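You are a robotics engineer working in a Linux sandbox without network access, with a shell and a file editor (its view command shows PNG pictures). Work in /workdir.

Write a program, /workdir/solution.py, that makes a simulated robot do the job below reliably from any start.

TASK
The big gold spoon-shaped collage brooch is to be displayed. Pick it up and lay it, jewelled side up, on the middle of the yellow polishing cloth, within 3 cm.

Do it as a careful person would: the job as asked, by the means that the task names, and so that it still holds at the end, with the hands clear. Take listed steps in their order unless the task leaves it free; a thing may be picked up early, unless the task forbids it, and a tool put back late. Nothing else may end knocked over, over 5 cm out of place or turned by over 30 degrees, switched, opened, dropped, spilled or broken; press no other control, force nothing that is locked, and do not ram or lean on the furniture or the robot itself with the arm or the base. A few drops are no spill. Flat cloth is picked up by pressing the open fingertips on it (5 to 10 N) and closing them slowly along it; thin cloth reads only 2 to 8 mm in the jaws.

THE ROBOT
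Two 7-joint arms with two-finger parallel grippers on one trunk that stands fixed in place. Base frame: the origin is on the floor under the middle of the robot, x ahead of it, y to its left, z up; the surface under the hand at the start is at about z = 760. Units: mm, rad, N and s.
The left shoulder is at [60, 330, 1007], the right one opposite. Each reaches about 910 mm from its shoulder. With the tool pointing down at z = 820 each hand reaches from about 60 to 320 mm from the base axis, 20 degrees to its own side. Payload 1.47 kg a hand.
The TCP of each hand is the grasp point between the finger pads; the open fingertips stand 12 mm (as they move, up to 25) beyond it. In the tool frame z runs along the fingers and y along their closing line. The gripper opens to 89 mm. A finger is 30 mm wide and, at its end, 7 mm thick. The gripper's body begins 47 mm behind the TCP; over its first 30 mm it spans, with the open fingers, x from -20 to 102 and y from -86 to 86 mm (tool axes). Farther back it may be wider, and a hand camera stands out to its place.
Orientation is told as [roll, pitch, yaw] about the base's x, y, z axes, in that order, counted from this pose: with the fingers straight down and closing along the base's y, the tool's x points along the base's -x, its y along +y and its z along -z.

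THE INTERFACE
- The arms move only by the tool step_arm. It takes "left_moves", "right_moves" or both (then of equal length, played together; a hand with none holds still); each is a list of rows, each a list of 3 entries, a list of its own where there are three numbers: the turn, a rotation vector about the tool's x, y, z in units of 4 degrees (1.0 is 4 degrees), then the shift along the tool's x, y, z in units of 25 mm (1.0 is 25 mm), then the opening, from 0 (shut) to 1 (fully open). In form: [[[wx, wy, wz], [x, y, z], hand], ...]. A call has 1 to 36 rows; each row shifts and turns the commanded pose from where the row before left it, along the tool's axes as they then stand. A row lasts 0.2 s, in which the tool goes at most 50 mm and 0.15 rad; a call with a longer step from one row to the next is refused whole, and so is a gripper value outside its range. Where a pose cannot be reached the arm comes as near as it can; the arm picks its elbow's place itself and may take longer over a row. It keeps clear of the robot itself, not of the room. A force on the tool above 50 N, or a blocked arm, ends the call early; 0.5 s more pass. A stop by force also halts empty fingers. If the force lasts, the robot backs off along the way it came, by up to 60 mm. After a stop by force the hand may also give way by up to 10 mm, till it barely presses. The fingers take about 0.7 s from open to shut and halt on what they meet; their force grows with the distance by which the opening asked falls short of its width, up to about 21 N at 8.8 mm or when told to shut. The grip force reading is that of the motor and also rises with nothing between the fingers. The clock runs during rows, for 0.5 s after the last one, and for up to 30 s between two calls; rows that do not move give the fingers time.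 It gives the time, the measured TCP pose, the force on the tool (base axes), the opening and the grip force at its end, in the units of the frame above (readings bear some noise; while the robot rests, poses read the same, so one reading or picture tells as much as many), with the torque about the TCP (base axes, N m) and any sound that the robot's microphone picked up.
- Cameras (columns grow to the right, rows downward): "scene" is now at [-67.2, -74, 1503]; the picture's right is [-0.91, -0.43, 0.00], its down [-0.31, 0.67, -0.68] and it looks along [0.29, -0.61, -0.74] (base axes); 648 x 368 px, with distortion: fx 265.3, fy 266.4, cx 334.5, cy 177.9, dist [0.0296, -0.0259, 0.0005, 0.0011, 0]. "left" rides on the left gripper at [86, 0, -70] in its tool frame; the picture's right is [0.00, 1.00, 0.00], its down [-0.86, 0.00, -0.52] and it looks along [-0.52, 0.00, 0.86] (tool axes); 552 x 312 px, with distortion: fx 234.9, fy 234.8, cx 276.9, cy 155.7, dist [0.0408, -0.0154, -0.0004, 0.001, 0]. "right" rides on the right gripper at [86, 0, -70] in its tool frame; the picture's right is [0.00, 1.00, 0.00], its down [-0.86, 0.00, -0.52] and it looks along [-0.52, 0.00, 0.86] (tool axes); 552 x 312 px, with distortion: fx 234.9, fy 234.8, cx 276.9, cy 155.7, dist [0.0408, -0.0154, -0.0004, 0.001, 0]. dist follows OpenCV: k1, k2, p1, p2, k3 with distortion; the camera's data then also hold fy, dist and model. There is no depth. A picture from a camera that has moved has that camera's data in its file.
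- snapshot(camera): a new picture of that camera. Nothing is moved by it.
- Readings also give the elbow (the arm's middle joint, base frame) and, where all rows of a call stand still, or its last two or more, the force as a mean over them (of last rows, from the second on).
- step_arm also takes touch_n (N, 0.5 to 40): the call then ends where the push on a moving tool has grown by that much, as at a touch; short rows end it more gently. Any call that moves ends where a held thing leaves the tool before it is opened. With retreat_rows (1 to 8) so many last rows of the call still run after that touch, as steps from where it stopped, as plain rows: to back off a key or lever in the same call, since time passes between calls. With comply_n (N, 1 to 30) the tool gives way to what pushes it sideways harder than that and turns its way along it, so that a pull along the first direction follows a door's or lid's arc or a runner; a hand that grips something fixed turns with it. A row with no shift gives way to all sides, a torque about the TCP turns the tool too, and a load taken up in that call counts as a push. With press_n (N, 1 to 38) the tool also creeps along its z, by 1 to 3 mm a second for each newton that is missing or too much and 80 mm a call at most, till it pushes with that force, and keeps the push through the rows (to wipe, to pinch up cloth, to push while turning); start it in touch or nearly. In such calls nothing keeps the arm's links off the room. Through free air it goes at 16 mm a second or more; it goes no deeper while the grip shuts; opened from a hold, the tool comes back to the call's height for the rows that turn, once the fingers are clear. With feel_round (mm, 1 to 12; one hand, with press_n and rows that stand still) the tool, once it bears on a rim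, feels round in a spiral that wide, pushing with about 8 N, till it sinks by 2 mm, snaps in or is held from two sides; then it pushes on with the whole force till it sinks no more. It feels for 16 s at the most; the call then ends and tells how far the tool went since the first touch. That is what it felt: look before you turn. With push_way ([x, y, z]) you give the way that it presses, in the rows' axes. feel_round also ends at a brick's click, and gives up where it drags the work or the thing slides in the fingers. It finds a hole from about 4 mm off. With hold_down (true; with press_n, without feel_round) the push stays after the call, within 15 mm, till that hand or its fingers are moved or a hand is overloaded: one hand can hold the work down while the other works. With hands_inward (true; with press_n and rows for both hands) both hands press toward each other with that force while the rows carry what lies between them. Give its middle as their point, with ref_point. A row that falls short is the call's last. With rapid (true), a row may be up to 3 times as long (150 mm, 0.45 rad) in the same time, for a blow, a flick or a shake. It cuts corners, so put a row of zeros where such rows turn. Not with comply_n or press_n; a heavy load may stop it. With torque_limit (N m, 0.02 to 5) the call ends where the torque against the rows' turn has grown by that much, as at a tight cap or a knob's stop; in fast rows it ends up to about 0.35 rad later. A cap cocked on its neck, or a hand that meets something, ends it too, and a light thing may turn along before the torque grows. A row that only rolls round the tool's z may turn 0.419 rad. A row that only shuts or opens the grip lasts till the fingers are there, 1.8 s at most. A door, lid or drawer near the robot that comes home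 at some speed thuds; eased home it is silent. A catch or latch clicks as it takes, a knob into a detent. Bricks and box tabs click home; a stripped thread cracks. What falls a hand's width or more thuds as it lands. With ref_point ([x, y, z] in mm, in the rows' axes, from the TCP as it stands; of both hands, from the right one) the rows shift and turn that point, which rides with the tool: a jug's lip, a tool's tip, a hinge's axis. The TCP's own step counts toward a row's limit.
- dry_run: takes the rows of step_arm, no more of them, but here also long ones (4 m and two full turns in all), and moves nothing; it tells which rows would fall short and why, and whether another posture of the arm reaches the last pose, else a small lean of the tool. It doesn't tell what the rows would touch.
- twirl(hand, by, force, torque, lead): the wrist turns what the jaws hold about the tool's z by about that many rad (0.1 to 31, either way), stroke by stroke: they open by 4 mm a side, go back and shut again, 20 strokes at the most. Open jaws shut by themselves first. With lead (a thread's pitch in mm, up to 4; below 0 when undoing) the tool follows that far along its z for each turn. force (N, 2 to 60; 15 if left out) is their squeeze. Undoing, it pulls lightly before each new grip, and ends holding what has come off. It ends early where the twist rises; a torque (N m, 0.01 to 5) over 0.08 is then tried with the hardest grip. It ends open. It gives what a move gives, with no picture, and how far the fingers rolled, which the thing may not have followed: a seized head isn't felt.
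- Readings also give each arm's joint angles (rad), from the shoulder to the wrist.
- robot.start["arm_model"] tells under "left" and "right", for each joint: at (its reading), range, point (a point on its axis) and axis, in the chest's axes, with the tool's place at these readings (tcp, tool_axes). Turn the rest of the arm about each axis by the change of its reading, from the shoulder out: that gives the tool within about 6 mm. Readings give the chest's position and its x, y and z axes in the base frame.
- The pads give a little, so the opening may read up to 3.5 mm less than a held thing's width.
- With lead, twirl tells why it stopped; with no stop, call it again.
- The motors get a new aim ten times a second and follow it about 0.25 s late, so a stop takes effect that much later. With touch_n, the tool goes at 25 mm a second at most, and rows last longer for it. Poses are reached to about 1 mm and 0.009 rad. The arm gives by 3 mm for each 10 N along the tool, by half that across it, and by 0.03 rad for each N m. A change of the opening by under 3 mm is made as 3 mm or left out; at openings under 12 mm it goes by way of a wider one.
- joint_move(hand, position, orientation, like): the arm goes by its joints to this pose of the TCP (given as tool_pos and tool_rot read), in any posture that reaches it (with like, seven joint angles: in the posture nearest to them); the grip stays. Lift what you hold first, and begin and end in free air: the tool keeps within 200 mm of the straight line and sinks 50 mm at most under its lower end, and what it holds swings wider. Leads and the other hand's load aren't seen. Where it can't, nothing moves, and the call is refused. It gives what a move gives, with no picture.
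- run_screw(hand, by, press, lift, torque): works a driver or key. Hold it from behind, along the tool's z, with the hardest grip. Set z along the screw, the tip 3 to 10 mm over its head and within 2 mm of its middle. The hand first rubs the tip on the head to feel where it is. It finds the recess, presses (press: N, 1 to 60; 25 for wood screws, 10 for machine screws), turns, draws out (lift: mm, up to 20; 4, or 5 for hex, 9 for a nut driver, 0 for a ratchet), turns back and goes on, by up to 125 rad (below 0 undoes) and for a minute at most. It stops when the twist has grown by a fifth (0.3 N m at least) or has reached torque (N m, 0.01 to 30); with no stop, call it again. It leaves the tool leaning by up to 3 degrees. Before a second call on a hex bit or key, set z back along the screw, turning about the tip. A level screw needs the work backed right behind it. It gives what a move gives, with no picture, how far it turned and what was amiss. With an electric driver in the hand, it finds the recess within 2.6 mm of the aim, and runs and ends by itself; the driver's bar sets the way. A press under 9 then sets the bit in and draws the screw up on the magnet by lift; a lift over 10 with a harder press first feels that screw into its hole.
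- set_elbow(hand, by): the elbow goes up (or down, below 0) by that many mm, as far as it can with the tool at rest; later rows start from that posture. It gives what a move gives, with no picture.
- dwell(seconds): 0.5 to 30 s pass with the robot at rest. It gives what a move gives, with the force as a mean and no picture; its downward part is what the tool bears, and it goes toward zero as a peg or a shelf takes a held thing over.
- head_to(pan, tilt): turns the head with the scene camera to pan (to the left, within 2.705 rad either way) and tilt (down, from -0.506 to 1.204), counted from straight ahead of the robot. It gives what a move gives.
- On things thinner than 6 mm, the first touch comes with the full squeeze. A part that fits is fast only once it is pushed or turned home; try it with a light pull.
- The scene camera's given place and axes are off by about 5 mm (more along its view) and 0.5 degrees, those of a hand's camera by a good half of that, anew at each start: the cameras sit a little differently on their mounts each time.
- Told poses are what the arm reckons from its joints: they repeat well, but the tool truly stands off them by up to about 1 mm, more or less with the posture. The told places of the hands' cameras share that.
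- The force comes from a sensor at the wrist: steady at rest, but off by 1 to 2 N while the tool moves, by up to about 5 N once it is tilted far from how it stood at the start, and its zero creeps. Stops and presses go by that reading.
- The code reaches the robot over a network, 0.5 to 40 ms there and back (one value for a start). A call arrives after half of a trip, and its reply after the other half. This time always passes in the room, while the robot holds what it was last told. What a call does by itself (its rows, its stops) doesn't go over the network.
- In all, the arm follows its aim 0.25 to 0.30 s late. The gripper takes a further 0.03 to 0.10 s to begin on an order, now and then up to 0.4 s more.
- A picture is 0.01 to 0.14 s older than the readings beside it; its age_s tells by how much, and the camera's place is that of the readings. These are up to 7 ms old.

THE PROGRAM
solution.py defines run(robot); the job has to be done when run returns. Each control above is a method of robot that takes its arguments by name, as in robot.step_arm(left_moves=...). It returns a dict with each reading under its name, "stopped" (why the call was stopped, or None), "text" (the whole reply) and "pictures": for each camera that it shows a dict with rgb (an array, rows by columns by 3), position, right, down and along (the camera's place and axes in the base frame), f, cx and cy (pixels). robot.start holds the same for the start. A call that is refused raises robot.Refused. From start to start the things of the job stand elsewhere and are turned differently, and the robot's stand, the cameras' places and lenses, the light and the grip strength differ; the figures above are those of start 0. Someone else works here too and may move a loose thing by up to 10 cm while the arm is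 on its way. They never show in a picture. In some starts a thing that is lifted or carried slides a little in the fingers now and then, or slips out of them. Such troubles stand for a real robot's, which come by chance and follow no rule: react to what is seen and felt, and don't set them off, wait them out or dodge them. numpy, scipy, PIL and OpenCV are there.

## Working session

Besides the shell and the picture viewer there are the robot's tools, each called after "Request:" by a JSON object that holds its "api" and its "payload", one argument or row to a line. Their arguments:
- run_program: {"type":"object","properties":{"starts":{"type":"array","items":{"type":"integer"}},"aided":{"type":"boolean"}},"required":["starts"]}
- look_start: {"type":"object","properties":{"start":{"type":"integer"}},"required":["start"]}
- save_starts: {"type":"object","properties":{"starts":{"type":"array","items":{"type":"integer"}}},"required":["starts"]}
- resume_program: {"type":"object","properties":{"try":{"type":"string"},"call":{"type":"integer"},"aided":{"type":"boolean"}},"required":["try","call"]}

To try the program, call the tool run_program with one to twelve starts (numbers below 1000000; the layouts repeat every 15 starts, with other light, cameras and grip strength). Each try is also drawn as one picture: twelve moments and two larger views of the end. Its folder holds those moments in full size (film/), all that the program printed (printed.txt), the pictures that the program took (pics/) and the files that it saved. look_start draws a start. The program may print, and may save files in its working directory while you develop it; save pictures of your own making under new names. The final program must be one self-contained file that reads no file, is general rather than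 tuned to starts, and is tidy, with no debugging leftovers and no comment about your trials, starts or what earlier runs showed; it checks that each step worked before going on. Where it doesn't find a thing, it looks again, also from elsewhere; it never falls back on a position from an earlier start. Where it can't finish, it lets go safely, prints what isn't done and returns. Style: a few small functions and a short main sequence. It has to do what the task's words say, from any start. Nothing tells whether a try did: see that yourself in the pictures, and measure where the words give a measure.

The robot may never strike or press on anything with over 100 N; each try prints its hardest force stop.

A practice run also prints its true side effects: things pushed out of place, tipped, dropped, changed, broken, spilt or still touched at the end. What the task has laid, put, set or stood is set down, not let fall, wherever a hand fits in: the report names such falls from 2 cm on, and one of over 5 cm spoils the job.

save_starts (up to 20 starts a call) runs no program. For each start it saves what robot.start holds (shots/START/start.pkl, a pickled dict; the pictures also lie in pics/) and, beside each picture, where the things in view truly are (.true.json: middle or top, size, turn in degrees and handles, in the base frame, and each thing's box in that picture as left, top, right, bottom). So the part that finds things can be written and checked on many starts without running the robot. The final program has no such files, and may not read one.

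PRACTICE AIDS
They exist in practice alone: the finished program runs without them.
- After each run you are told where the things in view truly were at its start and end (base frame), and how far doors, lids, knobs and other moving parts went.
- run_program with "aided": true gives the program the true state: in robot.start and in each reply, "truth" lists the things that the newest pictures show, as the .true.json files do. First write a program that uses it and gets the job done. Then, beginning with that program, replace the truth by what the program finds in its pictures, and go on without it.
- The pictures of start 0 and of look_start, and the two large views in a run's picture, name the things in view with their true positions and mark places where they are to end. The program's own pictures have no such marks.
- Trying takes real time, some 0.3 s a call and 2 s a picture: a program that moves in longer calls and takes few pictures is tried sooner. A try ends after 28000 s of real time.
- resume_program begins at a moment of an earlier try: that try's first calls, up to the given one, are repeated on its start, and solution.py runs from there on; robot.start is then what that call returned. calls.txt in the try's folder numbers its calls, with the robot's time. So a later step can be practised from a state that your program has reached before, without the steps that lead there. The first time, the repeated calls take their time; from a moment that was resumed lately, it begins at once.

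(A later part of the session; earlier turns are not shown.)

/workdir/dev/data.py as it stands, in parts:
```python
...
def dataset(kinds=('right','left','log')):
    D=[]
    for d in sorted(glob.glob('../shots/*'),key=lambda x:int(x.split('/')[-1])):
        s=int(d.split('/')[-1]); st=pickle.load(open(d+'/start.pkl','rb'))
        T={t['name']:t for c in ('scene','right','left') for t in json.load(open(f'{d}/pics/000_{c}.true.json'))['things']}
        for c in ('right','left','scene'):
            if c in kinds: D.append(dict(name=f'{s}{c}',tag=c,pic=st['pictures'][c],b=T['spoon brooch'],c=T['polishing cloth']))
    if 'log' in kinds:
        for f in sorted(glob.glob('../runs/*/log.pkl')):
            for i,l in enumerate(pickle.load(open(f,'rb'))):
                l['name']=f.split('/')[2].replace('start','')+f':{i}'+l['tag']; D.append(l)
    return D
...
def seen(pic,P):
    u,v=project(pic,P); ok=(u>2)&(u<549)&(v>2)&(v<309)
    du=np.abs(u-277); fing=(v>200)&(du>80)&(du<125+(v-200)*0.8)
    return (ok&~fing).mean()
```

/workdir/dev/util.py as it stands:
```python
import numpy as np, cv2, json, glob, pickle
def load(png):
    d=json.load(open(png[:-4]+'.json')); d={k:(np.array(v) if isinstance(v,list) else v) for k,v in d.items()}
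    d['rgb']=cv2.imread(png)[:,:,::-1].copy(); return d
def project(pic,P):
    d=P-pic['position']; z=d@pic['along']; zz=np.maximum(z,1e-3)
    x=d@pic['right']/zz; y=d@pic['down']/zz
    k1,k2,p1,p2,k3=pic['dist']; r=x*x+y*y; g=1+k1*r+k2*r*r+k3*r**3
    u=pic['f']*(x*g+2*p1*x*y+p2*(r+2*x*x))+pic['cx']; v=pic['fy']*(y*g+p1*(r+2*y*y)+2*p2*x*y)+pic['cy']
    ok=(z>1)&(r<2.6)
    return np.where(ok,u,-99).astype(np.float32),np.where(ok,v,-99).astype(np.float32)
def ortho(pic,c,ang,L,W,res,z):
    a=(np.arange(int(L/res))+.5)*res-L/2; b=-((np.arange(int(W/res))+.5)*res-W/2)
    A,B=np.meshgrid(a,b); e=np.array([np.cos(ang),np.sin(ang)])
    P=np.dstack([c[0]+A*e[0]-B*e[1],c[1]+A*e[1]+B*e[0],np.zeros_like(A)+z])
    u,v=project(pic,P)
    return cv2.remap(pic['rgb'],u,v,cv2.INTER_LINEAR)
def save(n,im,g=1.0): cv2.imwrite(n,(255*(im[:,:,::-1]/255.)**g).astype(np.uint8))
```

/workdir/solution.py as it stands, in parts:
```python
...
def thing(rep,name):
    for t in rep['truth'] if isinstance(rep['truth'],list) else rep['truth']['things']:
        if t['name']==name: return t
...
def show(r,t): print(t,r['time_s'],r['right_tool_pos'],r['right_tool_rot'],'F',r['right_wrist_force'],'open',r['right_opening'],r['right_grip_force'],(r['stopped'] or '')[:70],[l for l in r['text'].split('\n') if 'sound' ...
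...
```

```bash
cd /workdir; cat > dev/main.py <<'E'
"""Lay the gold spoon brooch, jewelled side up, on the middle of the yellow polishing cloth.

The right hand does the job with its own camera. Lengths are in mm, angles in rad.
"""
from collections import namedtuple

import cv2
import numpy as np
from scipy.spatial.transform import Rotation

BENCH_Z = 760.0
SURVEY_Z, HOVER_Z, CHECK_Z = 1080.0, 950.0, 835.0    # heights of the TCP
STATIONS = [(380, -330), (620, -330), (500, -130), (500, -530), (720, -130), (720, -530),
            (330, -130), (330, -530)]                # places to look from, over the arm's reach
CELL = 2.0                                           # size of a pixel of a top view

# The brooch as ovals (middle along, middle across, half length, half width); the bowl is at the back.
OUTLINE = [(-62, -2, 30, 16), (-24, -2, 14, 4), (26, -5, 42, 20), (76, -2, 22, 10)]
BEAD = (-68, 0, 6, 6)
GRIP_POINT = np.array([16.0, -4.0])    # on the broad backing, near the centre of weight
GRIP_SKEW = 0.09                       # of the backing's sides against the spoon's axis
GRIP_WIDTHS = (32.0, 46.0)             # openings that mean "backing between the pads"
CLOTH_SIDE = 139.0

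FULL_OPENING, READY_OPENING = 89.0, 64.0
TIP_REACH = 20.5     # of the fingertips beyond the TCP at the ready opening
TIP_GROWTH = 4.5     # by which they advance while closing on the backing
LIFT = 28.0          # low, so that a slip does no harm
TOLERANCE = 18.0     # as measured; leaves room for the camera's error
ATTEMPTS = 14

Fit = namedtuple("Fit", "score xy angle")
Thing = namedtuple("Thing", "name scorer height period least")


# ---------------------------------------------------------------- seeing

def turned(vector, angle):
    c, s = np.cos(angle), np.sin(angle)
    return np.array([[c, -s], [s, c]]) @ vector


def wrapped(angle, period):
    return (angle + period / 2) % period - period / 2


def blur(image, sigma):
    return cv2.GaussianBlur(image, (0, 0), sigma)


def ramp(x, zero_at, one_at):
    return np.clip((x - zero_at) / (one_at - zero_at), 0, 1)


def hues(rgb):
    """Log ratios red/green and green/blue, which don't depend on brightness."""
    return -np.diff(np.log(blur(rgb.astype(np.float32), 1) + 4), axis=2)


def project(picture, points):
    """Columns and rows at which points of the base frame show in a picture."""
    rays = points - picture["position"]
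    depth = np.maximum(rays @ picture["along"], 1e-3)
    x, y = rays @ picture["right"] / depth, rays @ picture["down"] / depth
    k1, k2, p1, p2, k3 = picture["dist"]
    r2 = np.minimum(x * x + y * y, 2.5)
    radial = 1 + r2 * (k1 + r2 * (k2 + r2 * k3))
    u = picture["f"] * (x * radial + 2 * p1 * x * y + p2 * (r2 + 2 * x * x)) + picture["cx"]
    v = picture["fy"] * (y * radial + 2 * p2 * x * y + p1 * (r2 + 2 * y * y)) + picture["cy"]
    return u.astype(np.float32), v.astype(np.float32)


class TopView:
    """A picture mapped onto a level plane: its hues against the wood's, and its glitter."""

    def __init__(self, picture, wood, centre, reach, z):
        steps = np.arange(-reach, reach + CELL, CELL)
        self.xy = np.dstack(np.meshgrid(centre[0] + steps, centre[1] + steps, indexing="ij"))
        u, v = project(picture, np.dstack([self.xy, np.full(self.xy.shape[:2], z)]))
        rgb = blur(picture["rgb"].astype(np.float32), 0.4 * CELL * picture["f"] / (picture["position"][2] - z))
        top = cv2.remap(rgb, u, v, cv2.INTER_LINEAR, borderMode=cv2.BORDER_REPLICATE)
        self.seen = (u > 1) & (u < rgb.shape[1] - 2) & (v > 1) & (v < rgb.shape[0] - 2)
        self.red, self.yellow = np.moveaxis(hues(top) - wood, 2, 0)
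        # Glitter is contrast in all directions at once, which grain and straight edges lack.
        gx, gy = np.gradient(blur(np.log(top.mean(axis=2) + 8), 0.6))
        a, b, c = (blur(product, 1.5) for product in (gx * gx, gx * gy, gy * gy))
        self.glitter = np.sqrt(np.maximum((a + c) / 2 - np.hypot((a - c) / 2, b), 0))


def stencil_axes(angle):
    steps = np.arange(-120, 120 + CELL, CELL)
    x, y = np.meshgrid(steps, steps, indexing="ij")
    return x * np.cos(angle) + y * np.sin(angle), y * np.cos(angle) - x * np.sin(angle)


def ovals(parts, angle, margin=0):
    along, across = stencil_axes(angle)
    return np.any([np.hypot((along - a) / (length + margin), (across - b) / (width + margin)) <= 1
                   for a, b, length, width in parts], axis=0)


def mean_under(stencil, image):
    return cv2.filter2D(image.astype(np.float32), -1, (stencil / stencil.sum()).astype(np.float32),
                        borderType=cv2.BORDER_CONSTANT)


def brooch_scorer(view):
    """Golden glitter inside the outline, calm around it, and the coral bead showing in the bowl."""
    glitter = ramp(view.glitter, 0.02, 0.06) * view.seen
    gold = glitter * ramp(blur(view.yellow, 1), -0.5, -0.3) * ramp(blur(view.red, 1), -0.25, -0.15)
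    coral = ramp(view.red - blur(view.red, 5), 0.03, 0.2) * ramp(view.red, 0.03, 0.2) * view.seen

    def score(angle):
        around = ovals(OUTLINE, angle, 18) & ~ovals(OUTLINE, angle, 6)
        shape = mean_under(ovals(OUTLINE, angle), gold) - 0.7 * mean_under(around, glitter)
        return shape * (0.5 + 0.5 * mean_under(ovals([BEAD], angle), coral))
    return score


def cloth_scorer(view):
    """A square of plain yellow, less red than the wood; what hides it counts neither way."""
    plain = ramp(view.glitter, 0.06, 0.03) * ramp(view.yellow, -0.35, -0.2) * view.seen
    cloth = plain * ramp(view.red, -0.035, -0.065) * ramp(view.red, -0.2, -0.15)
    wood = plain * ramp(view.red, -0.05, -0.02)

    def score(angle):
        outside = np.abs(stencil_axes(angle)).max(axis=0) - CLOTH_SIDE / 2
        return mean_under(outside <= 0, cloth - wood) - 0.5 * mean_under((outside > 0) & (outside < 15), cloth)
    return score


BROOCH = Thing("brooch", brooch_scorer, 10.0, 2 * np.pi, 0.36)
CLOTH = Thing("cloth", cloth_scorer, 1.0, np.pi / 2, 0.27)


def find(thing, picture, wood, centre, reach):
    """Where a thing lies in a picture, within reach of centre; None if it doesn't show."""
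    view = TopView(picture, wood, centre, reach, BENCH_Z + thing.height)
    score = thing.scorer(view)

    def fit_at(angle):
        scores = score(angle)
        cell = np.unravel_index(scores.argmax(), scores.shape)
        return Fit(float(scores[cell]), view.xy[cell], angle)

    def best(angles):
        return max(map(fit_at, angles), key=lambda fit: fit.score)

    rough = best(np.arange(0, thing.period, np.radians(10)))
    fit = best(rough.angle + np.radians(np.arange(-6, 6.1, 1.5)))
    return fit if fit.score >= thing.least else None


# ---------------------------------------------------------------- moving

def tool_axes(roll, pitch, yaw):
    return Rotation.from_euler("xyz", [roll, pitch, yaw]) * Rotation.from_euler("y", np.pi)


class Hand:
    """One arm with its gripper and its camera."""

    def __init__(self, robot, side):
        self.robot, self.side, self.readings, self.asked = robot, side, robot.start, FULL_OPENING
        start_hues = hues(robot.start["pictures"][side]["rgb"])
        self.wood = np.median(start_hues[start_hues[..., 1] > 0.3], axis=0)

    def read(self, name):
        return np.array(self.readings[f"{self.side}_{name}"], float)

    @property
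    def xy(self):
        return self.read("tool_pos")[:2]

    @property
    def z(self):
        return self.read("tool_pos")[2]

    @property
    def yaw(self):
        return self.read("tool_rot")[2]

    def holding(self):
        return GRIP_WIDTHS[0] < self.read("opening") < GRIP_WIDTHS[1] and self.read("grip_force") > 8

    def play(self, rows, **stops):
        """Run rows of step_arm; False if something stopped them."""
        for first in range(0, len(rows), 36):
            self.readings = self.robot.step_arm(**{f"{self.side}_moves": rows[first:first + 36]}, **stops)
            if self.readings["stopped"]:
                return False
        return True

    def move(self, xy, z, yaw, pitch=0.0, step=40.0, **stops):
        """Go straight to a pose, by about step a row; True if the tool got there."""
        axes, goal = tool_axes(*self.read("tool_rot")), np.array([*xy, z])
        turn, shift = (axes.inv() * tool_axes(0, pitch, yaw)).as_rotvec(), goal - self.read("tool_pos")
        count = int(max(np.linalg.norm(shift) / step, np.linalg.norm(turn) / 0.1)) + 1
        rows = [[(turn / count / np.radians(4)).tolist(),
                 ((axes * Rotation.from_rotvec(turn * i / count)).inv().apply(shift) / count / 25).tolist(),
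                 self.asked / FULL_OPENING] for i in range(count)]
        return (self.play(rows, **stops) and np.linalg.norm(goal - self.read("tool_pos")) < 6
                and abs(wrapped(yaw - self.yaw, 2 * np.pi)) < 0.08)

    def rise(self):
        return self.z > HOVER_Z - 10 or self.move(self.xy, HOVER_Z, self.yaw, step=20)

    def feel_down(self, xy, yaw, lowest):
        """Sink slowly till the tool meets something or is at the lowest height."""
        self.move(xy, lowest, yaw, step=1.5, touch_n=2.5)

    def jaws(self, *openings):
        """Take the fingers through these openings with the arm at rest."""
        self.asked = openings[-1]
        return self.play([[[0, 0, 0], [0, 0, 0], opening / FULL_OPENING] for opening in (*openings, self.asked)])

    def look(self, thing, centre, reach=220):
        picture = self.robot.snapshot(camera=self.side)["pictures"][self.side]
        return find(thing, picture, self.wood, centre, reach)


# ---------------------------------------------------------------- the job

def handy_yaw(angle):
    """Of the two yaws that close the jaws across a direction, the one that suits the wrist."""
    return 1.0 + wrapped(angle - 1.0, np.pi)


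def look_closely(hand, thing, near):
    """Look at a thing from right above, following it till two sightings agree."""
    for _ in range(4):
        yaw = handy_yaw(near.angle + GRIP_SKEW) if thing is BROOCH else hand.yaw
        hand.move(near.xy - turned([25, 0], yaw), HOVER_Z, yaw)
        fit = hand.look(thing, near.xy)
        if fit is None or np.linalg.norm(fit.xy - near.xy) < 25:
            return fit
        near = fit
    return None


def search(hand, thing, last_seen=None):
    """Find a thing where it was last seen, or else from one station after the other."""
    fit = last_seen and look_closely(hand, thing, last_seen)
    for station in STATIONS:
        if fit:
            break
        hand.move(station, SURVEY_Z, yaw=0.3, pitch=0.2)
        fit = hand.look(thing, station, reach=400)
        fit = fit and look_closely(hand, thing, fit)
    return fit


def grip_pose(brooch):
    return brooch.xy + turned(GRIP_POINT, brooch.angle), handy_yaw(brooch.angle + GRIP_SKEW)


def straddle(hand, brooch):
    """Set the fingertips on the bench on both sides of the backing; the brooch as last seen, or None."""
    xy, yaw = grip_pose(brooch)
    hand.jaws(READY_OPENING)
    if not (hand.move(xy, HOVER_Z, yaw) and hand.move(xy, CHECK_Z, yaw, step=5, touch_n=3)):
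        return None
    brooch = hand.look(BROOCH, brooch.xy)
    if brooch is None:
        return None
    new_xy, new_yaw = grip_pose(brooch)
    if np.linalg.norm(new_xy - xy) > 12 or abs(new_yaw - yaw) > 0.2:
        return None
    bench = BENCH_Z + TIP_REACH
    if not hand.move(new_xy, bench + 12, new_yaw, step=5, touch_n=3):
        return None
    hand.feel_down(new_xy, new_yaw, bench - 8)
    return brooch if hand.z < bench + 4.5 else None


def grip(hand, clearance):
    """Close on the backing with the tips just off the bench, and lift."""
    hand.move(hand.xy, hand.z + TIP_GROWTH + clearance, hand.yaw, step=5)
    hand.jaws(56, 48, 42, 36, 27, 27)
    if not hand.holding():
        return False
    hand.jaws(0)
    return hand.move(hand.xy, hand.z + LIFT, hand.yaw, step=7) and hand.holding()


def carry(hand, brooch, cloth):
    """Bring the held brooch over the cloth's middle, along a diagonal; the cloth as last seen."""
    skew, z = hand.yaw - brooch.angle, hand.z
    for _ in range(4):
        yaw = 1.0 + wrapped(cloth.angle + np.pi / 4 + GRIP_SKEW - 1.0, np.pi / 2)
        if not (hand.move(cloth.xy + turned(GRIP_POINT, yaw - skew), z, yaw, step=18) and hand.holding()):
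            break
        expected, cloth = cloth, hand.look(CLOTH, cloth.xy) or cloth
        if np.linalg.norm(cloth.xy - expected.xy) < 10:
            break
    return cloth


def let_go(hand):
    """Set down what is held, open and go up; True if the brooch was set down."""
    xy, yaw, resting = hand.xy, hand.yaw, BENCH_Z + TIP_REACH + TIP_GROWTH
    for _ in range(3):
        if hand.holding():
            hand.feel_down(xy, yaw, resting - 4)
        if hand.z < resting + 6:
            break
    laid = hand.holding()
    if laid or hand.z < resting + 12:
        hand.jaws(42, 46, 50, 56, 62, 62)
    hand.rise()
    hand.jaws(FULL_OPENING)
    return laid


def display_brooch(hand):
    """Pick, carry and lay till the brooch is seen on the middle; what is left undone, or None."""
    cloth, brooch, laid = None, None, False
    for attempt in range(ATTEMPTS + 1):
        if laid or cloth is None:
            cloth = search(hand, CLOTH, cloth)
        brooch = cloth and search(hand, BROOCH, brooch)
        if not brooch:
            return "the cloth wasn't found" if cloth is None else "the brooch wasn't found with its jewels up"
        offset = np.linalg.norm(brooch.xy - cloth.xy)
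        if laid and offset < TOLERANCE:
            print(f"The brooch lies jewelled side up, {offset:.0f} mm from the middle of the cloth.")
            return None
        if attempt == ATTEMPTS:
            return f"the brooch still lies {offset:.0f} mm from the middle of the cloth"
        on_cloth = np.linalg.norm(grip_pose(brooch)[0] - cloth.xy) < CLOTH_SIDE
        straddled = straddle(hand, brooch)
        if straddled and grip(hand, clearance=1.0 if on_cloth else 0.0):
            cloth = carry(hand, straddled, cloth)
            brooch = brooch._replace(xy=hand.xy, angle=hand.yaw - GRIP_SKEW)
        laid = let_go(hand)


def run(robot):
    left, right = Hand(robot, "left"), Hand(robot, "right")
    try:
        left.move((400, 260), SURVEY_Z, yaw=0.0)
        undone = display_brooch(right)
    except robot.Refused as refusal:
        let_go(right)
        undone = f"a move was refused ({refusal})"
    if undone:
        print(f"Not done: {undone}.")
E
cat > dev/wrap.py <<'E'


# ---- practice-only logger
import pickle as _pk, time as _time
class _Log:
    def __init__(s, robot):
        s.r, s.start, s.Refused = robot, robot.start, robot.Refused
        s.f = open('trace.txt', 'w'); s.pics = []; s.b = s.c = None; s.up(robot.start)
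    def up(s, rep):
        for t in rep.get('truth') or []:
            if t['name'] == 'spoon brooch': s.b = t
            if t['name'] == 'polishing cloth': s.c = t
    def w(s, *a): print(*a, file=s.f, flush=True)
    def step_arm(s, **k):
        import sys
        fr = sys._getframe(1); names = []
        while fr and len(names) < 4:
            if fr.f_code.co_name not in ('play', 'run', '_run', '<module>'): names.append(fr.f_code.co_name)
            fr = fr.f_back
        r = s.r.step_arm(**k); h = 'left' if 'left_moves' in k else 'right'
        extra = [l for l in r['text'].split('\n') if any(x in l for x in ('reach', 'sound', 'heard', 'thud'))]
        s.w(r['time_s'], '<'.join(names[:2]), r[h + '_tool_pos'], r[h + '_tool_rot'][1:], 'Fz', r[h + '_wrist_force'][2], 'open', r[h + '_opening'], r[h + '_grip_force'],
            'j7', r[h + '_joint angles'][6], 'elb', round(r[h + '_elbow'][2]), (r['stopped'] or '')[:75], extra or '')
        return r
    def snapshot(s, camera):
        r = s.r.snapshot(camera=camera); s.up(r)
        s.pics.append(dict(tag='x', pic=r['pictures'][camera], b=s.b, c=s.c, truth=r.get('truth')))
        if s.b: s.w('   TRUTH', s.b['centre'], round(np.radians(s.b['yaw'] + 90) + 0.39, 2), 'tilt', s.b['tilt'], 'cloth', s.c['centre'])
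        return r
    def __getattr__(s, n): return getattr(s.r, n)
_run, _find = run, find
def run(robot):
    global find
    log = _Log(robot)
    def find(thing, *a, **k):
        f = _find(thing._replace(least=-1), *a, **k)
        log.w('   FIND', thing.name, round(f.score, 2), np.round(f.xy), round(f.angle, 2), '' if f.score >= thing.least else 'REJECTED')
        if log.pics: log.pics[-1]['tag'] = thing.name; log.pics[-1]['fit'] = tuple(f)
        return f if f.score >= thing.least else None
    try:
        globals().get('_before', lambda r: None)(log)
        _run(log)
    finally:
        _pk.dump(log.pics, open('views.pkl', 'wb'))
E
cat dev/main.py dev/wrap.py > solution.py
```

```text
(no output)
```

Request:
{"api": "run_program", "payload": {
  "starts": [9,16,20],
  "aided": true
}}

```text
start 9: the program ran to its end; ended at 48 s after 29 calls; force stops 0; side effects: none; picture: runs/008_start9/film.png
truly, at the start (base frame, mm): spoon brooch middle [558.0, -121.0, 770.0], turned -90.0 degrees; polishing cloth middle [350.0, -351.0, 761.0], its own corners [[272.0, -287.0, 761.0], [286.0, -425.0, 761.0], [424.0, -410.0, 761.0], [409.0, -272.0, 761.0]], 94% lying open; wood blank middle [500.0, 50.0, 763.0], turned -87.0 degrees; sponge middle [600.0, 70.0, 776.0]; wood blank middle [500.0, 160.0, 763.0], turned -94.0 degrees; cement box flap middle [670.0, -104.0, 771.0], turned to -0.0 degrees (shut 0.0, open 150.0); crystal cluster middle [624.0, -240.0, 765.0], turned -90.0 degrees; cement box middle [717.0, -128.0, 783.0], turned -27.0 degrees; glue brush middle [685.0, 130.0, 765.0], turned -82.0 degrees; brooch base middle [500.0, -605.0, 761.0], turned -90.0 degrees; glue jar lid middle [770.0, -187.0, 838.0], turned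 -52.0 degrees; paper sheet middle [630.0, -302.0, 760.0], its own corners [[491.0, -124.0, 760.0], [491.0, -480.0, 760.0], [770.0, -480.0, 760.0], [770.0, -124.0, 760.0]], 100% lying open; epoxy resin bottle cap middle [731.0, -398.0, 871.0], turned -88.0 degrees; white glue jar middle [770.0, -187.0, 801.0], turned -52.0 degrees; craft glue tube cap middle [724.0, -273.0, 782.0], turned -87.0 degrees; cabochon middle [601.0, -612.0, 768.0], turned -162.0 degrees
truly, at the end (base frame, mm): spoon brooch middle [348.0, -357.0, 770.0], turned -63.0 degrees; polishing cloth middle [350.0, -351.0, 761.0], its own corners [[272.0, -287.0, 761.0], [286.0, -425.0, 761.0], [424.0, -410.0, 761.0], [409.0, -272.0, 761.0]], 94% lying open; brooch base middle [500.0, -605.0, 761.0], turned -90.0 degrees; paper sheet middle [630.0, -302.0, 760.0], its own corners [[491.0, -124.0, 760.0], [491.0, -480.0, 760.0], [770.0, -480.0, 760.0], [770.0, -124.0, 760.0]], 100% lying open; wood blank middle [500.0, 160.0, 763.0], turned -94.0 degrees; crystal cluster middle [624.0, -240.0, 765.0], turned -90.0 degrees; epoxy resin bottle cap middle [731.0, -398.0, 871.0], turned -88.0 degrees; wood blank middle [500.0, 50.0, 763.0], turned -87.0 degrees; epoxy resin bottle middle [731.0, -398.0, 818.0], turned -88.0 degrees; sponge middle [600.0, 70.0, 776.0]; craft glue tube cap middle [724.0, -273.0, 782.0], turned -87.0 degrees; bead glue tube cap middle [736.0, -326.0, 770.0], turned -96.0 degrees; pliers middle [697.0, 368.0, 768.0], turned -85.0 degrees; glue brush middle [685.0, 130.0, 765.0], turned -82.0 degrees; cement box flap middle [670.0, -104.0, 771.0], turned to -0.0 degrees (shut 0.0, open 150.0)
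truly, parts that move: cement box flap turns from 0 (shut) to 150 (open) degrees: -0 at the start, -0 to -0 on the way, -0 at the end
The brooch lies jewelled side up, 4 mm from the middle of the cloth.

start 16: the program ran to its end; ended at 50 s after 29 calls; force stops 0; side effects: none; picture: runs/008_start16/film.png
truly, at the start (base frame, mm): spoon brooch middle [618.0, -455.0, 770.0], turned -90.0 degrees; polishing cloth middle [350.0, -301.0, 761.0], its own corners [[272.0, -237.0, 761.0], [286.0, -375.0, 761.0], [424.0, -360.0, 761.0], [409.0, -222.0, 761.0]], 94% lying open; wood blank middle [500.0, 100.0, 763.0], turned -87.0 degrees; brooch base middle [500.0, -555.0, 761.0], turned -90.0 degrees; cement box flap middle [670.0, -54.0, 771.0], turned to -0.0 degrees (shut 0.0, open 150.0); sponge middle [600.0, 120.0, 776.0]; brooch base middle [503.0, -635.0, 761.0], turned -77.0 degrees; crystal cluster middle [624.0, -190.0, 765.0], turned -90.0 degrees; cabochon middle [601.0, -562.0, 768.0], turned -162.0 degrees; metal leaf middle [598.0, -615.0, 767.0], turned 66.0 degrees; cement box middle [717.0, -78.0, 783.0], turned -27.0 degrees; wood blank middle [500.0, 210.0, 763.0], turned -94.0 degrees; metal leaf middle [652.0, -570.0, 767.0], turned 143.0 degrees; paper sheet middle [630.0, -252.0, 760.0], its own corners [[491.0, -75.0, 760.0], [491.0, -430.0, 760.0], [770.0, -430.0, 760.0], [770.0, -75.0, 760.0]], 100% lying open; rhinestone middle [600.0, -665.0, 769.0], turned 174.0 degrees; brooch base middle [506.0, -715.0, 761.0], turned -64.0 degrees
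truly, at the end (base frame, mm): spoon brooch middle [352.0, -308.0, 770.0], turned -61.0 degrees; polishing cloth middle [350.0, -301.0, 761.0], its own corners [[272.0, -237.0, 761.0], [286.0, -375.0, 761.0], [424.0, -360.0, 761.0], [409.0, -222.0, 761.0]], 94% lying open; wood blank middle [500.0, 210.0, 763.0], turned -94.0 degrees; brooch base middle [500.0, -555.0, 761.0], turned -90.0 degrees; paper sheet middle [630.0, -252.0, 760.0], its own corners [[491.0, -75.0, 760.0], [491.0, -430.0, 760.0], [770.0, -430.0, 760.0], [770.0, -75.0, 760.0]], 100% lying open; crystal cluster middle [624.0, -190.0, 765.0], turned -90.0 degrees; wood blank middle [500.0, 100.0, 763.0], turned -87.0 degrees; epoxy resin bottle cap middle [731.0, -348.0, 871.0], turned -88.0 degrees; sponge middle [600.0, 120.0, 776.0]; epoxy resin bottle middle [731.0, -348.0, 818.0], turned -88.0 degrees; craft glue tube cap middle [724.0, -223.0, 782.0], turned -87.0 degrees; bead glue tube cap middle [736.0, -277.0, 770.0], turned -96.0 degrees; glue brush middle [685.0, 180.0, 765.0], turned -82.0 degrees; cement box flap middle [670.0, -54.0, 771.0], turned to -0.0 degrees (shut 0.0, open 150.0)
truly, parts that move: cement box flap turns from 0 (shut) to 150 (open) degrees: -0 at the start, -0 to -0 on the way, -0 at the end
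The brooch lies jewelled side up, 11 mm from the middle of the cloth.

start 20: the program ran to its end; ended at 52 s after 35 calls; force stops 0; side effects: none; picture: runs/008_start20/film.png
truly, at the start (base frame, mm): spoon brooch middle [540.0, -113.0, 770.0], turned -90.0 degrees; polishing cloth middle [350.0, -301.0, 761.0], its own corners [[272.0, -237.0, 761.0], [286.0, -375.0, 761.0], [424.0, -360.0, 761.0], [409.0, -222.0, 761.0]], 94% lying open; sponge middle [600.0, 120.0, 776.0]; wood blank middle [500.0, 100.0, 763.0], turned -87.0 degrees; cement box flap middle [670.0, -54.0, 771.0], turned to -0.0 degrees (shut 0.0, open 150.0); cement box middle [717.0, -78.0, 783.0], turned -27.0 degrees; wood blank middle [500.0, 210.0, 763.0], turned -94.0 degrees; glue brush middle [685.0, 180.0, 765.0], turned -82.0 degrees; glue jar lid middle [770.0, -137.0, 838.0], turned -52.0 degrees; crystal cluster middle [624.0, -190.0, 765.0], turned -90.0 degrees; brooch base middle [500.0, -555.0, 761.0], turned -90.0 degrees; white glue jar middle [770.0, -137.0, 801.0], turned -52.0 degrees; brooch base middle [503.0, -635.0, 761.0], turned -77.0 degrees; scalloped plaque middle [807.0, 24.0, 762.0], turned -90.0 degrees; cabochon middle [601.0, -562.0, 768.0], turned -162.0 degrees; craft glue tube cap middle [724.0, -223.0, 782.0], turned -87.0 degrees
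truly, at the end (base frame, mm): spoon brooch middle [353.0, -309.0, 770.0], turned -56.0 degrees; polishing cloth middle [350.0, -301.0, 761.0], its own corners [[272.0, -237.0, 761.0], [286.0, -375.0, 761.0], [424.0, -360.0, 761.0], [409.0, -222.0, 761.0]], 94% lying open; wood blank middle [500.0, 210.0, 763.0], turned -94.0 degrees; paper sheet middle [630.0, -252.0, 760.0], its own corners [[491.0, -74.0, 760.0], [491.0, -430.0, 760.0], [770.0, -430.0, 760.0], [770.0, -74.0, 760.0]], 100% lying open; crystal cluster middle [624.0, -190.0, 765.0], turned -90.0 degrees; wood blank middle [500.0, 100.0, 763.0], turned -87.0 degrees; epoxy resin bottle cap middle [731.0, -348.0, 871.0], turned -88.0 degrees; sponge middle [600.0, 120.0, 776.0]; epoxy resin bottle middle [731.0, -348.0, 818.0], turned -88.0 degrees; craft glue tube cap middle [724.0, -223.0, 782.0], turned -87.0 degrees; bead glue tube cap middle [736.0, -276.0, 770.0], turned -96.0 degrees; glue brush middle [685.0, 180.0, 765.0], turned -82.0 degrees; cement box flap middle [670.0, -54.0, 771.0], turned to -0.0 degrees (shut 0.0, open 150.0)
truly, parts that move: cement box flap turns from 0 (shut) to 150 (open) degrees: -0 at the start, -0 to -0 on the way, -0 at the end
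The brooch lies jewelled side up, 11 mm from the middle of the cloth.
```

```bash
cd /workdir; cut -c1-150 runs/008_start20/trace.txt; grep -A1 TRUTH runs/008_start16/trace.txt | grep -v '^--' | paste - - | cut -c1-150; cd dev; python3 -c "
from util import *
L=pickle.load(open('../runs/008_start20/views.pkl','rb'))
print([l['tag'] for l in L])
ims=[l['pic']['rgb'] for l in L[-6:]]
save('v.png',np.vstack([np.hstack(ims[:3]),np.hstack(ims[3:])]),0.8)
"
```

```text
2.4 move<_run_code [399.3, 260.1, 1080.1] [-0.002, 0.0] Fz -0.1 open 88.8 0.0 j7 -3.018 elb 1293  
3.8 move<search [379.4, -329.6, 1080.1] [0.199, 0.3] Fz 0.1 open 88.8 0.0 j7 2.519 elb 1276  
   TRUTH [540.0, -113.0, 770.0] 0.39 tilt 0 cloth [350.0, -301.0, 761.0]
   FIND cloth 0.89 [ 348. -302.] 0.1 
5.5 move<look_closely [324.5, -310.6, 950.3] [0.002, 0.304] Fz 0.3 open 88.8 0.1 j7 2.395 elb 1214  
   TRUTH [540.0, -113.0, 770.0] 0.39 tilt 0 cloth [350.0, -301.0, 761.0]
   FIND cloth 0.88 [ 348. -302.] 0.12 
7.2 move<search [380.3, -329.9, 1079.4] [0.201, 0.298] Fz -0.2 open 88.8 0.0 j7 2.522 elb 1276  
   TRUTH [540.0, -113.0, 770.0] 0.39 tilt 0 cloth [350.0, -301.0, 761.0]
   FIND brooch 0.77 [ 540. -110.] 0.4 
11.6 move<look_closely [518.0, -122.5, 950.1] [0.009, 0.49] Fz 0.1 open 88.8 0.1 j7 2.754 elb 1269  
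   TRUTH [540.0, -113.0, 770.0] 0.39 tilt 0 cloth [350.0, -301.0, 761.0]
   FIND brooch 0.79 [ 540. -112.] 0.4 
14.1 jaws<straddle [518.0, -121.5, 950.2] [0.005, 0.49] Fz 0.0 open 64.0 0.0 j7 2.756 elb 1269  
15.1 move<straddle [556.1, -109.1, 950.0] [0.0, 0.492] Fz -0.2 open 64.0 0.1 j7 2.704 elb 1247  
20.4 move<straddle [556.7, -109.4, 834.4] [-0.002, 0.49] Fz 0.0 open 64.0 0.1 j7 2.604 elb 1216  
   TRUTH [540.0, -113.0, 770.0] 0.39 tilt 0 cloth [350.0, -301.0, 761.0]
   FIND brooch 0.67 [ 540. -112.] 0.38 
23.5 move<straddle [555.9, -110.0, 792.2] [-0.002, 0.466] Fz 0.0 open 64.0 0.0 j7 2.59 elb 1200  
26.1 move<feel_down [556.1, -109.7, 781.4] [-0.002, 0.466] Fz 0.7 open 64.0 0.1 j7 2.578 elb 1195 stopped in row 10 (right hand): the force on the too
26.9 move<grip [556.0, -109.8, 785.6] [-0.002, 0.466] Fz 0.0 open 64.0 0.0 j7 2.581 elb 1197  
29.9 jaws<grip [555.9, -109.5, 785.6] [0.004, 0.466] Fz -0.1 open 38.4 26.6 j7 2.585 elb 1196  
30.8 jaws<grip [555.9, -109.5, 785.6] [0.004, 0.466] Fz 0.0 open 38.4 26.8 j7 2.585 elb 1196  
32.4 move<grip [555.7, -109.2, 813.7] [-0.005, 0.466] Fz -0.8 open 38.4 26.9 j7 2.601 elb 1208  
36.0 move<carry [361.5, -292.1, 813.9] [0.003, 1.0] Fz -0.7 open 38.4 26.9 j7 1.82 elb 1282  
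   TRUTH [349.0, -302.0, 798.0] 0.91 tilt 0 cloth [350.0, -301.0, 761.0]
   FIND cloth 0.42 [ 350. -312.] 0.23 
37.2 move<carry [361.7, -301.2, 814.3] [0.002, 1.094] Fz -0.6 open 38.4 26.9 j7 1.716 elb 1285  
   TRUTH [350.0, -312.0, 798.0] 1.0 tilt 0 cloth [350.0, -301.0, 761.0]
   FIND cloth 0.41 [ 346. -302.] 0.08 
38.5 move<carry [359.0, -292.0, 813.8] [-0.002, 0.962] Fz -0.6 open 38.4 26.9 j7 1.848 elb 1282  
   TRUTH [346.0, -301.0, 798.0] 0.88 tilt 1 cloth [350.0, -301.0, 761.0]
   FIND cloth 0.42 [ 352. -310.] 0.2 
39.7 move<carry [364.7, -298.6, 813.2] [-0.004, 1.072] Fz -0.6 open 38.4 26.6 j7 1.745 elb 1286  
   TRUTH [353.0, -309.0, 797.0] 0.98 tilt 0 cloth [350.0, -301.0, 761.0]
   FIND cloth 0.42 [ 346. -302.] 0.05 
44.6 move<feel_down [364.6, -299.0, 786.0] [-0.002, 1.072] Fz 1.2 open 38.4 27.1 j7 1.792 elb 1295 stopped in row 21 (right hand): the force on the to
46.5 jaws<let_go [364.5, -298.6, 785.8] [0.005, 1.072] Fz 0.2 open 61.6 0.1 j7 1.806 elb 1294  
48.9 move<rise [365.0, -299.6, 949.9] [0.002, 1.072] Fz 0.2 open 61.6 0.2 j7 1.731 elb 1251  
50.3 jaws<let_go [365.2, -299.5, 949.9] [0.002, 1.072] Fz 0.2 open 88.4 0.1 j7 1.731 elb 1251  
51.1 move<look_closely [332.5, -323.9, 949.7] [-0.007, 1.073] Fz 0.1 open 88.4 0.0 j7 1.651 elb 1234  
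   TRUTH [353.0, -309.0, 770.0] 0.98 tilt 0 cloth [350.0, -301.0, 761.0]
   FIND cloth 0.6 [ 350. -300.] 0.05 
52.1 move<look_closely [354.1, -320.2, 950.1] [0.005, 1.073] Fz 0.1 open 88.4 0.1 j7 1.682 elb 1248  
   TRUTH [353.0, -309.0, 770.0] 0.98 tilt 0 cloth [350.0, -301.0, 761.0]
   FIND brooch 0.85 [ 353. -311.] 0.94 
   TRUTH [618.0, -455.0, 770.0] 0.39 tilt 0 cloth [350.0, -301.0, 761.0]	   FIND cloth 0.91 [ 354. -302.] 0.1 
   TRUTH [618.0, -455.0, 770.0] 0.39 tilt 0 cloth [350.0, -301.0, 761.0]	   FIND cloth 0.91 [ 354. -304.] 0.12 
   TRUTH [618.0, -455.0, 770.0] 0.39 tilt 0 cloth [350.0, -301.0, 761.0]	   FIND brooch 0.64 [ 622. -454.] 0.4 
   TRUTH [618.0, -455.0, 770.0] 0.39 tilt 0 cloth [350.0, -301.0, 761.0]	   FIND brooch 0.83 [ 624. -454.] 0.38 
   TRUTH [618.0, -455.0, 770.0] 0.39 tilt 0 cloth [350.0, -301.0, 761.0]	   FIND brooch 0.76 [ 624. -454.] 0.38 
   TRUTH [351.0, -308.0, 797.0] 0.9 tilt 0 cloth [350.0, -301.0, 761.0]	   FIND cloth 0.45 [ 352. -296.] 0.08 
   TRUTH [352.0, -308.0, 770.0] 0.9 tilt 0 cloth [350.0, -301.0, 761.0]	   FIND cloth 0.62 [ 352. -296.] 0.1 
   TRUTH [352.0, -308.0, 770.0] 0.9 tilt 0 cloth [350.0, -301.0, 761.0]	   FIND brooch 0.86 [ 357. -305.] 0.87 
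['cloth', 'cloth', 'brooch', 'brooch', 'brooch', 'cloth', 'cloth', 'cloth', 'cloth', 'cloth', 'brooch']
```

View /workdir/dev/v.png

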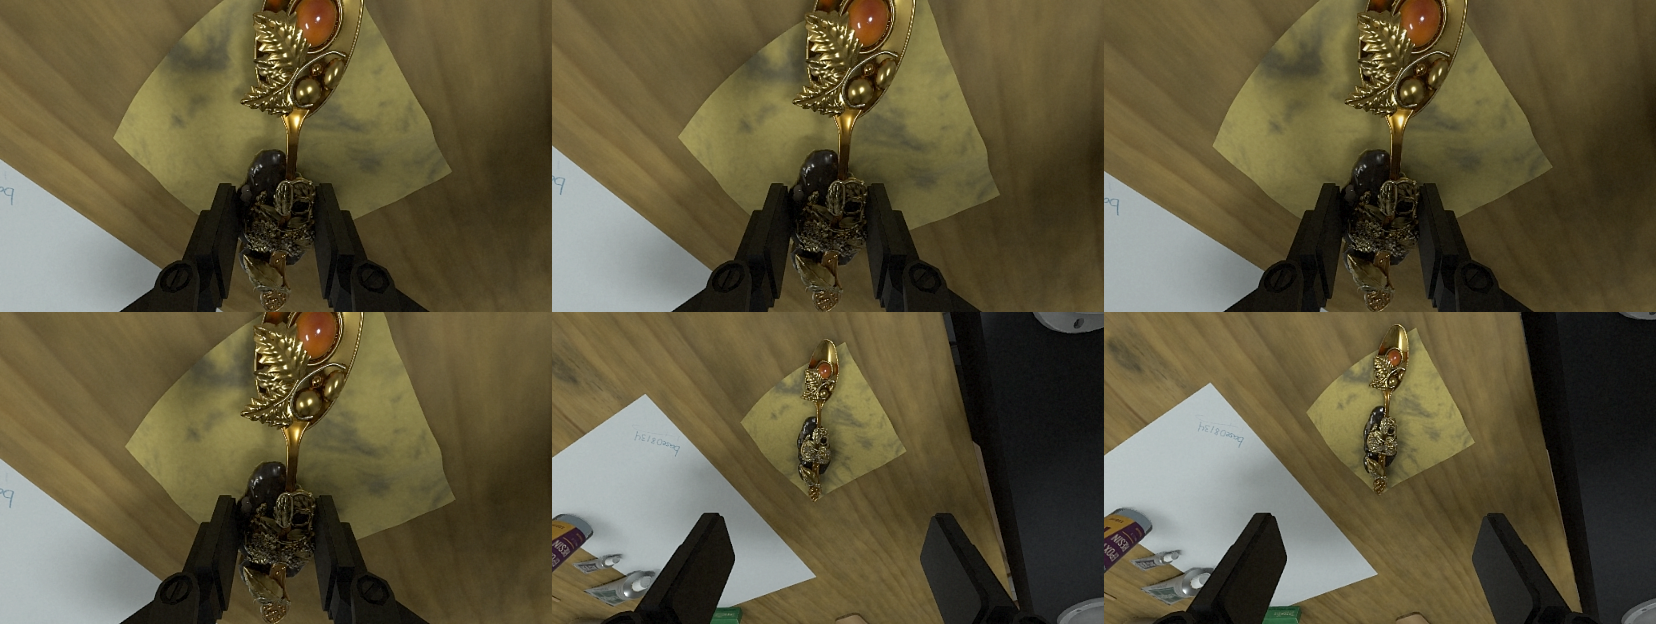

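```bash
cd /workdir/dev; cat > t3.py <<'E'
from data import *
import main as M
from multiprocessing import Pool
cv2.setNumThreads(1)
V=[]
for f in sorted(glob.glob('../runs/*/log.pkl')+glob.glob('../runs/*/views.pkl')):
    L=pickle.load(open(f,'rb'))
    h=M.hues(L[0]['pic']['rgb']); w=np.median(h[h[...,1]>0.3],axis=0)
    for l in L:
        if l['c'] and l['tag'] in('carry','end','cloth') and np.linalg.norm(l['pic']['position'][:2]-l['c']['centre'][:2])<130: V.append((l,w,f.split('/')[2]))
def mk(side,soft):
    def sc(view):
        plain = M.ramp(view.glitter, 0.06, 0.03) * M.ramp(view.yellow, -0.35, -0.2) * view.seen
        cloth = plain * M.ramp(view.red, -0.035, -0.065) * M.ramp(view.red, -0.2, -0.15)
        wood = plain * M.ramp(view.red, -0.05, -0.02)
        def score(angle):
            out = np.abs(M.stencil_axes(angle)).max(axis=0) - side / 2
            ins=M.ramp(out,soft,-soft)
            return M.mean_under(ins, cloth - wood)
        return score
    return M.CLOTH._replace(scorer=sc,least=-1)
def one(a):
    T=mk(*a) if a[0] else M.CLOTH; R=[]
    for l,w,n in V:
        c=np.array(l['c']['centre'][:2]); f=M.find(T,l['pic'],w,c,150); R.append([l['pic']['position'][2]<920,f.score,*(f.xy-c),M.wrapped(f.angle,np.pi/2)])
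    R=np.array(R); lo=R[:,0]>0
    return a,R[lo,1:].mean(0),R[lo,1:].std(0),np.hypot(R[lo,2],R[lo,3]).max(),R[~lo,1:].mean(0),R[~lo,1:].std(0)
np.set_printoptions(suppress=True,precision=2,linewidth=200)
print(len(V))
for r in Pool(2).map(one,[(0,0),(134,0.1),(134,8),(134,15),(126,15),(140,15),(134,25)]): print(*r)
E
python3 t3.py
```

```text
28
(0, 0) [ 0.45 -1.17 -2.83  0.13] [0.03 2.76 4.2  0.05] 10.198039027185569 [ 0.75  0.25 -1.    0.1 ] [0.13 2.82 2.45 0.03]
(134, 0.1) [ 0.55 -1.83 -1.17  0.14] [0.02 3.41 5.68 0.06] 11.313708498984761 [ 0.84 -0.25 -0.62  0.09] [0.14 3.15 2.71 0.05]
(134, 8) [ 0.54 -0.5  -1.83  0.1 ] [0.02 2.6  3.1  0.03] 7.211102550927978 [ 0.82  0.75 -1.75  0.09] [0.14 2.99 2.54 0.03]
(134, 15) [ 0.51  0.   -1.33  0.08] [0.02 2.45 2.49 0.02] 7.211102550927978 [ 0.75  1.12 -2.25  0.09] [0.14 2.74 2.22 0.03]
(126, 15) [ 0.52 -1.17 -1.5   0.09] [0.02 2.88 2.6  0.03] 8.48528137423857 [ 0.8   0.88 -2.    0.09] [0.15 2.64 2.45 0.03]
(140, 15) [ 0.48  0.83 -1.17  0.08] [0.03 3.1  2.51 0.02] 7.211102550927978 [ 0.7   1.12 -2.38  0.09] [0.13 2.74 2.15 0.02]
(134, 25) [ 0.43 -0.5  -1.67  0.07] [0.03 3.75 2.29 0.03] 8.94427190999916 [ 0.62  0.75 -2.12  0.09] [0.13 2.99 2.5  0.03]
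```

```bash
cd /workdir; python3 - <<'E'
s=open('dev/main.py').read()
s=s.replace('''        return mean_under(outside <= 0, cloth - wood) - 0.5 * mean_under((outside > 0) & (outside < 15), cloth)
''','''        return mean_under(ramp(outside, 12, -12), cloth - wood)
''').replace("CLOTH_SIDE = 139.0","CLOTH_SIDE = 136.0")
open('dev/main.py','w').write(s)
E
cat dev/main.py dev/wrap.py > solution.py
cat > dev/summ.py <<'E'
import sys,glob,re,ast,numpy as np
for d in sorted(glob.glob(f'/workdir/runs/{sys.argv[1]}_*'),key=lambda x:int(x.split('start')[-1])):
    L=open(d+'/trace.txt').read().split('\n'); ev=[]; pb=pc=None; touched=False
    for l in L:
        if 'TRUTH' in l:
            b,c=[np.array(ast.literal_eval(x)) for x in re.findall(r'\[[^\]]*\]',l)]
            if pb is not None and not touched and np.linalg.norm(b-pb)>4: ev.append(f'BMOVED{(b-pb)[:2]}')
            if pc is not None and np.linalg.norm(c-pc)>3: ev.append(f'CMOVED{(c-pc)[:2]}')
            pb,pc=b,c; touched=b[2]>775
        if 'jaws<grip' in l or 'let_go' in l: touched=True
        if 'held thing' in l: ev.append('slip@'+l.split()[1][5:])
        if 'REJECTED' in l: ev.append('rej:'+l.split()[1][0]+l.split()[2])
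        if 'reach' in l: ev.append('REACH')
        if 'stopped' in l and 'feel_down' not in l and 'held thing' not in l: ev.append('STOP@'+l.split()[1])
    n=sum('move<grip' in l for l in L)
    print(d.split('/')[-1],'grips',sum('jaws<grip' in l for l in L)/2,'off',None if pb is None else round(float(np.linalg.norm((pb-pc)[:2]))),*ev)
E
```

```text
(no output)
```

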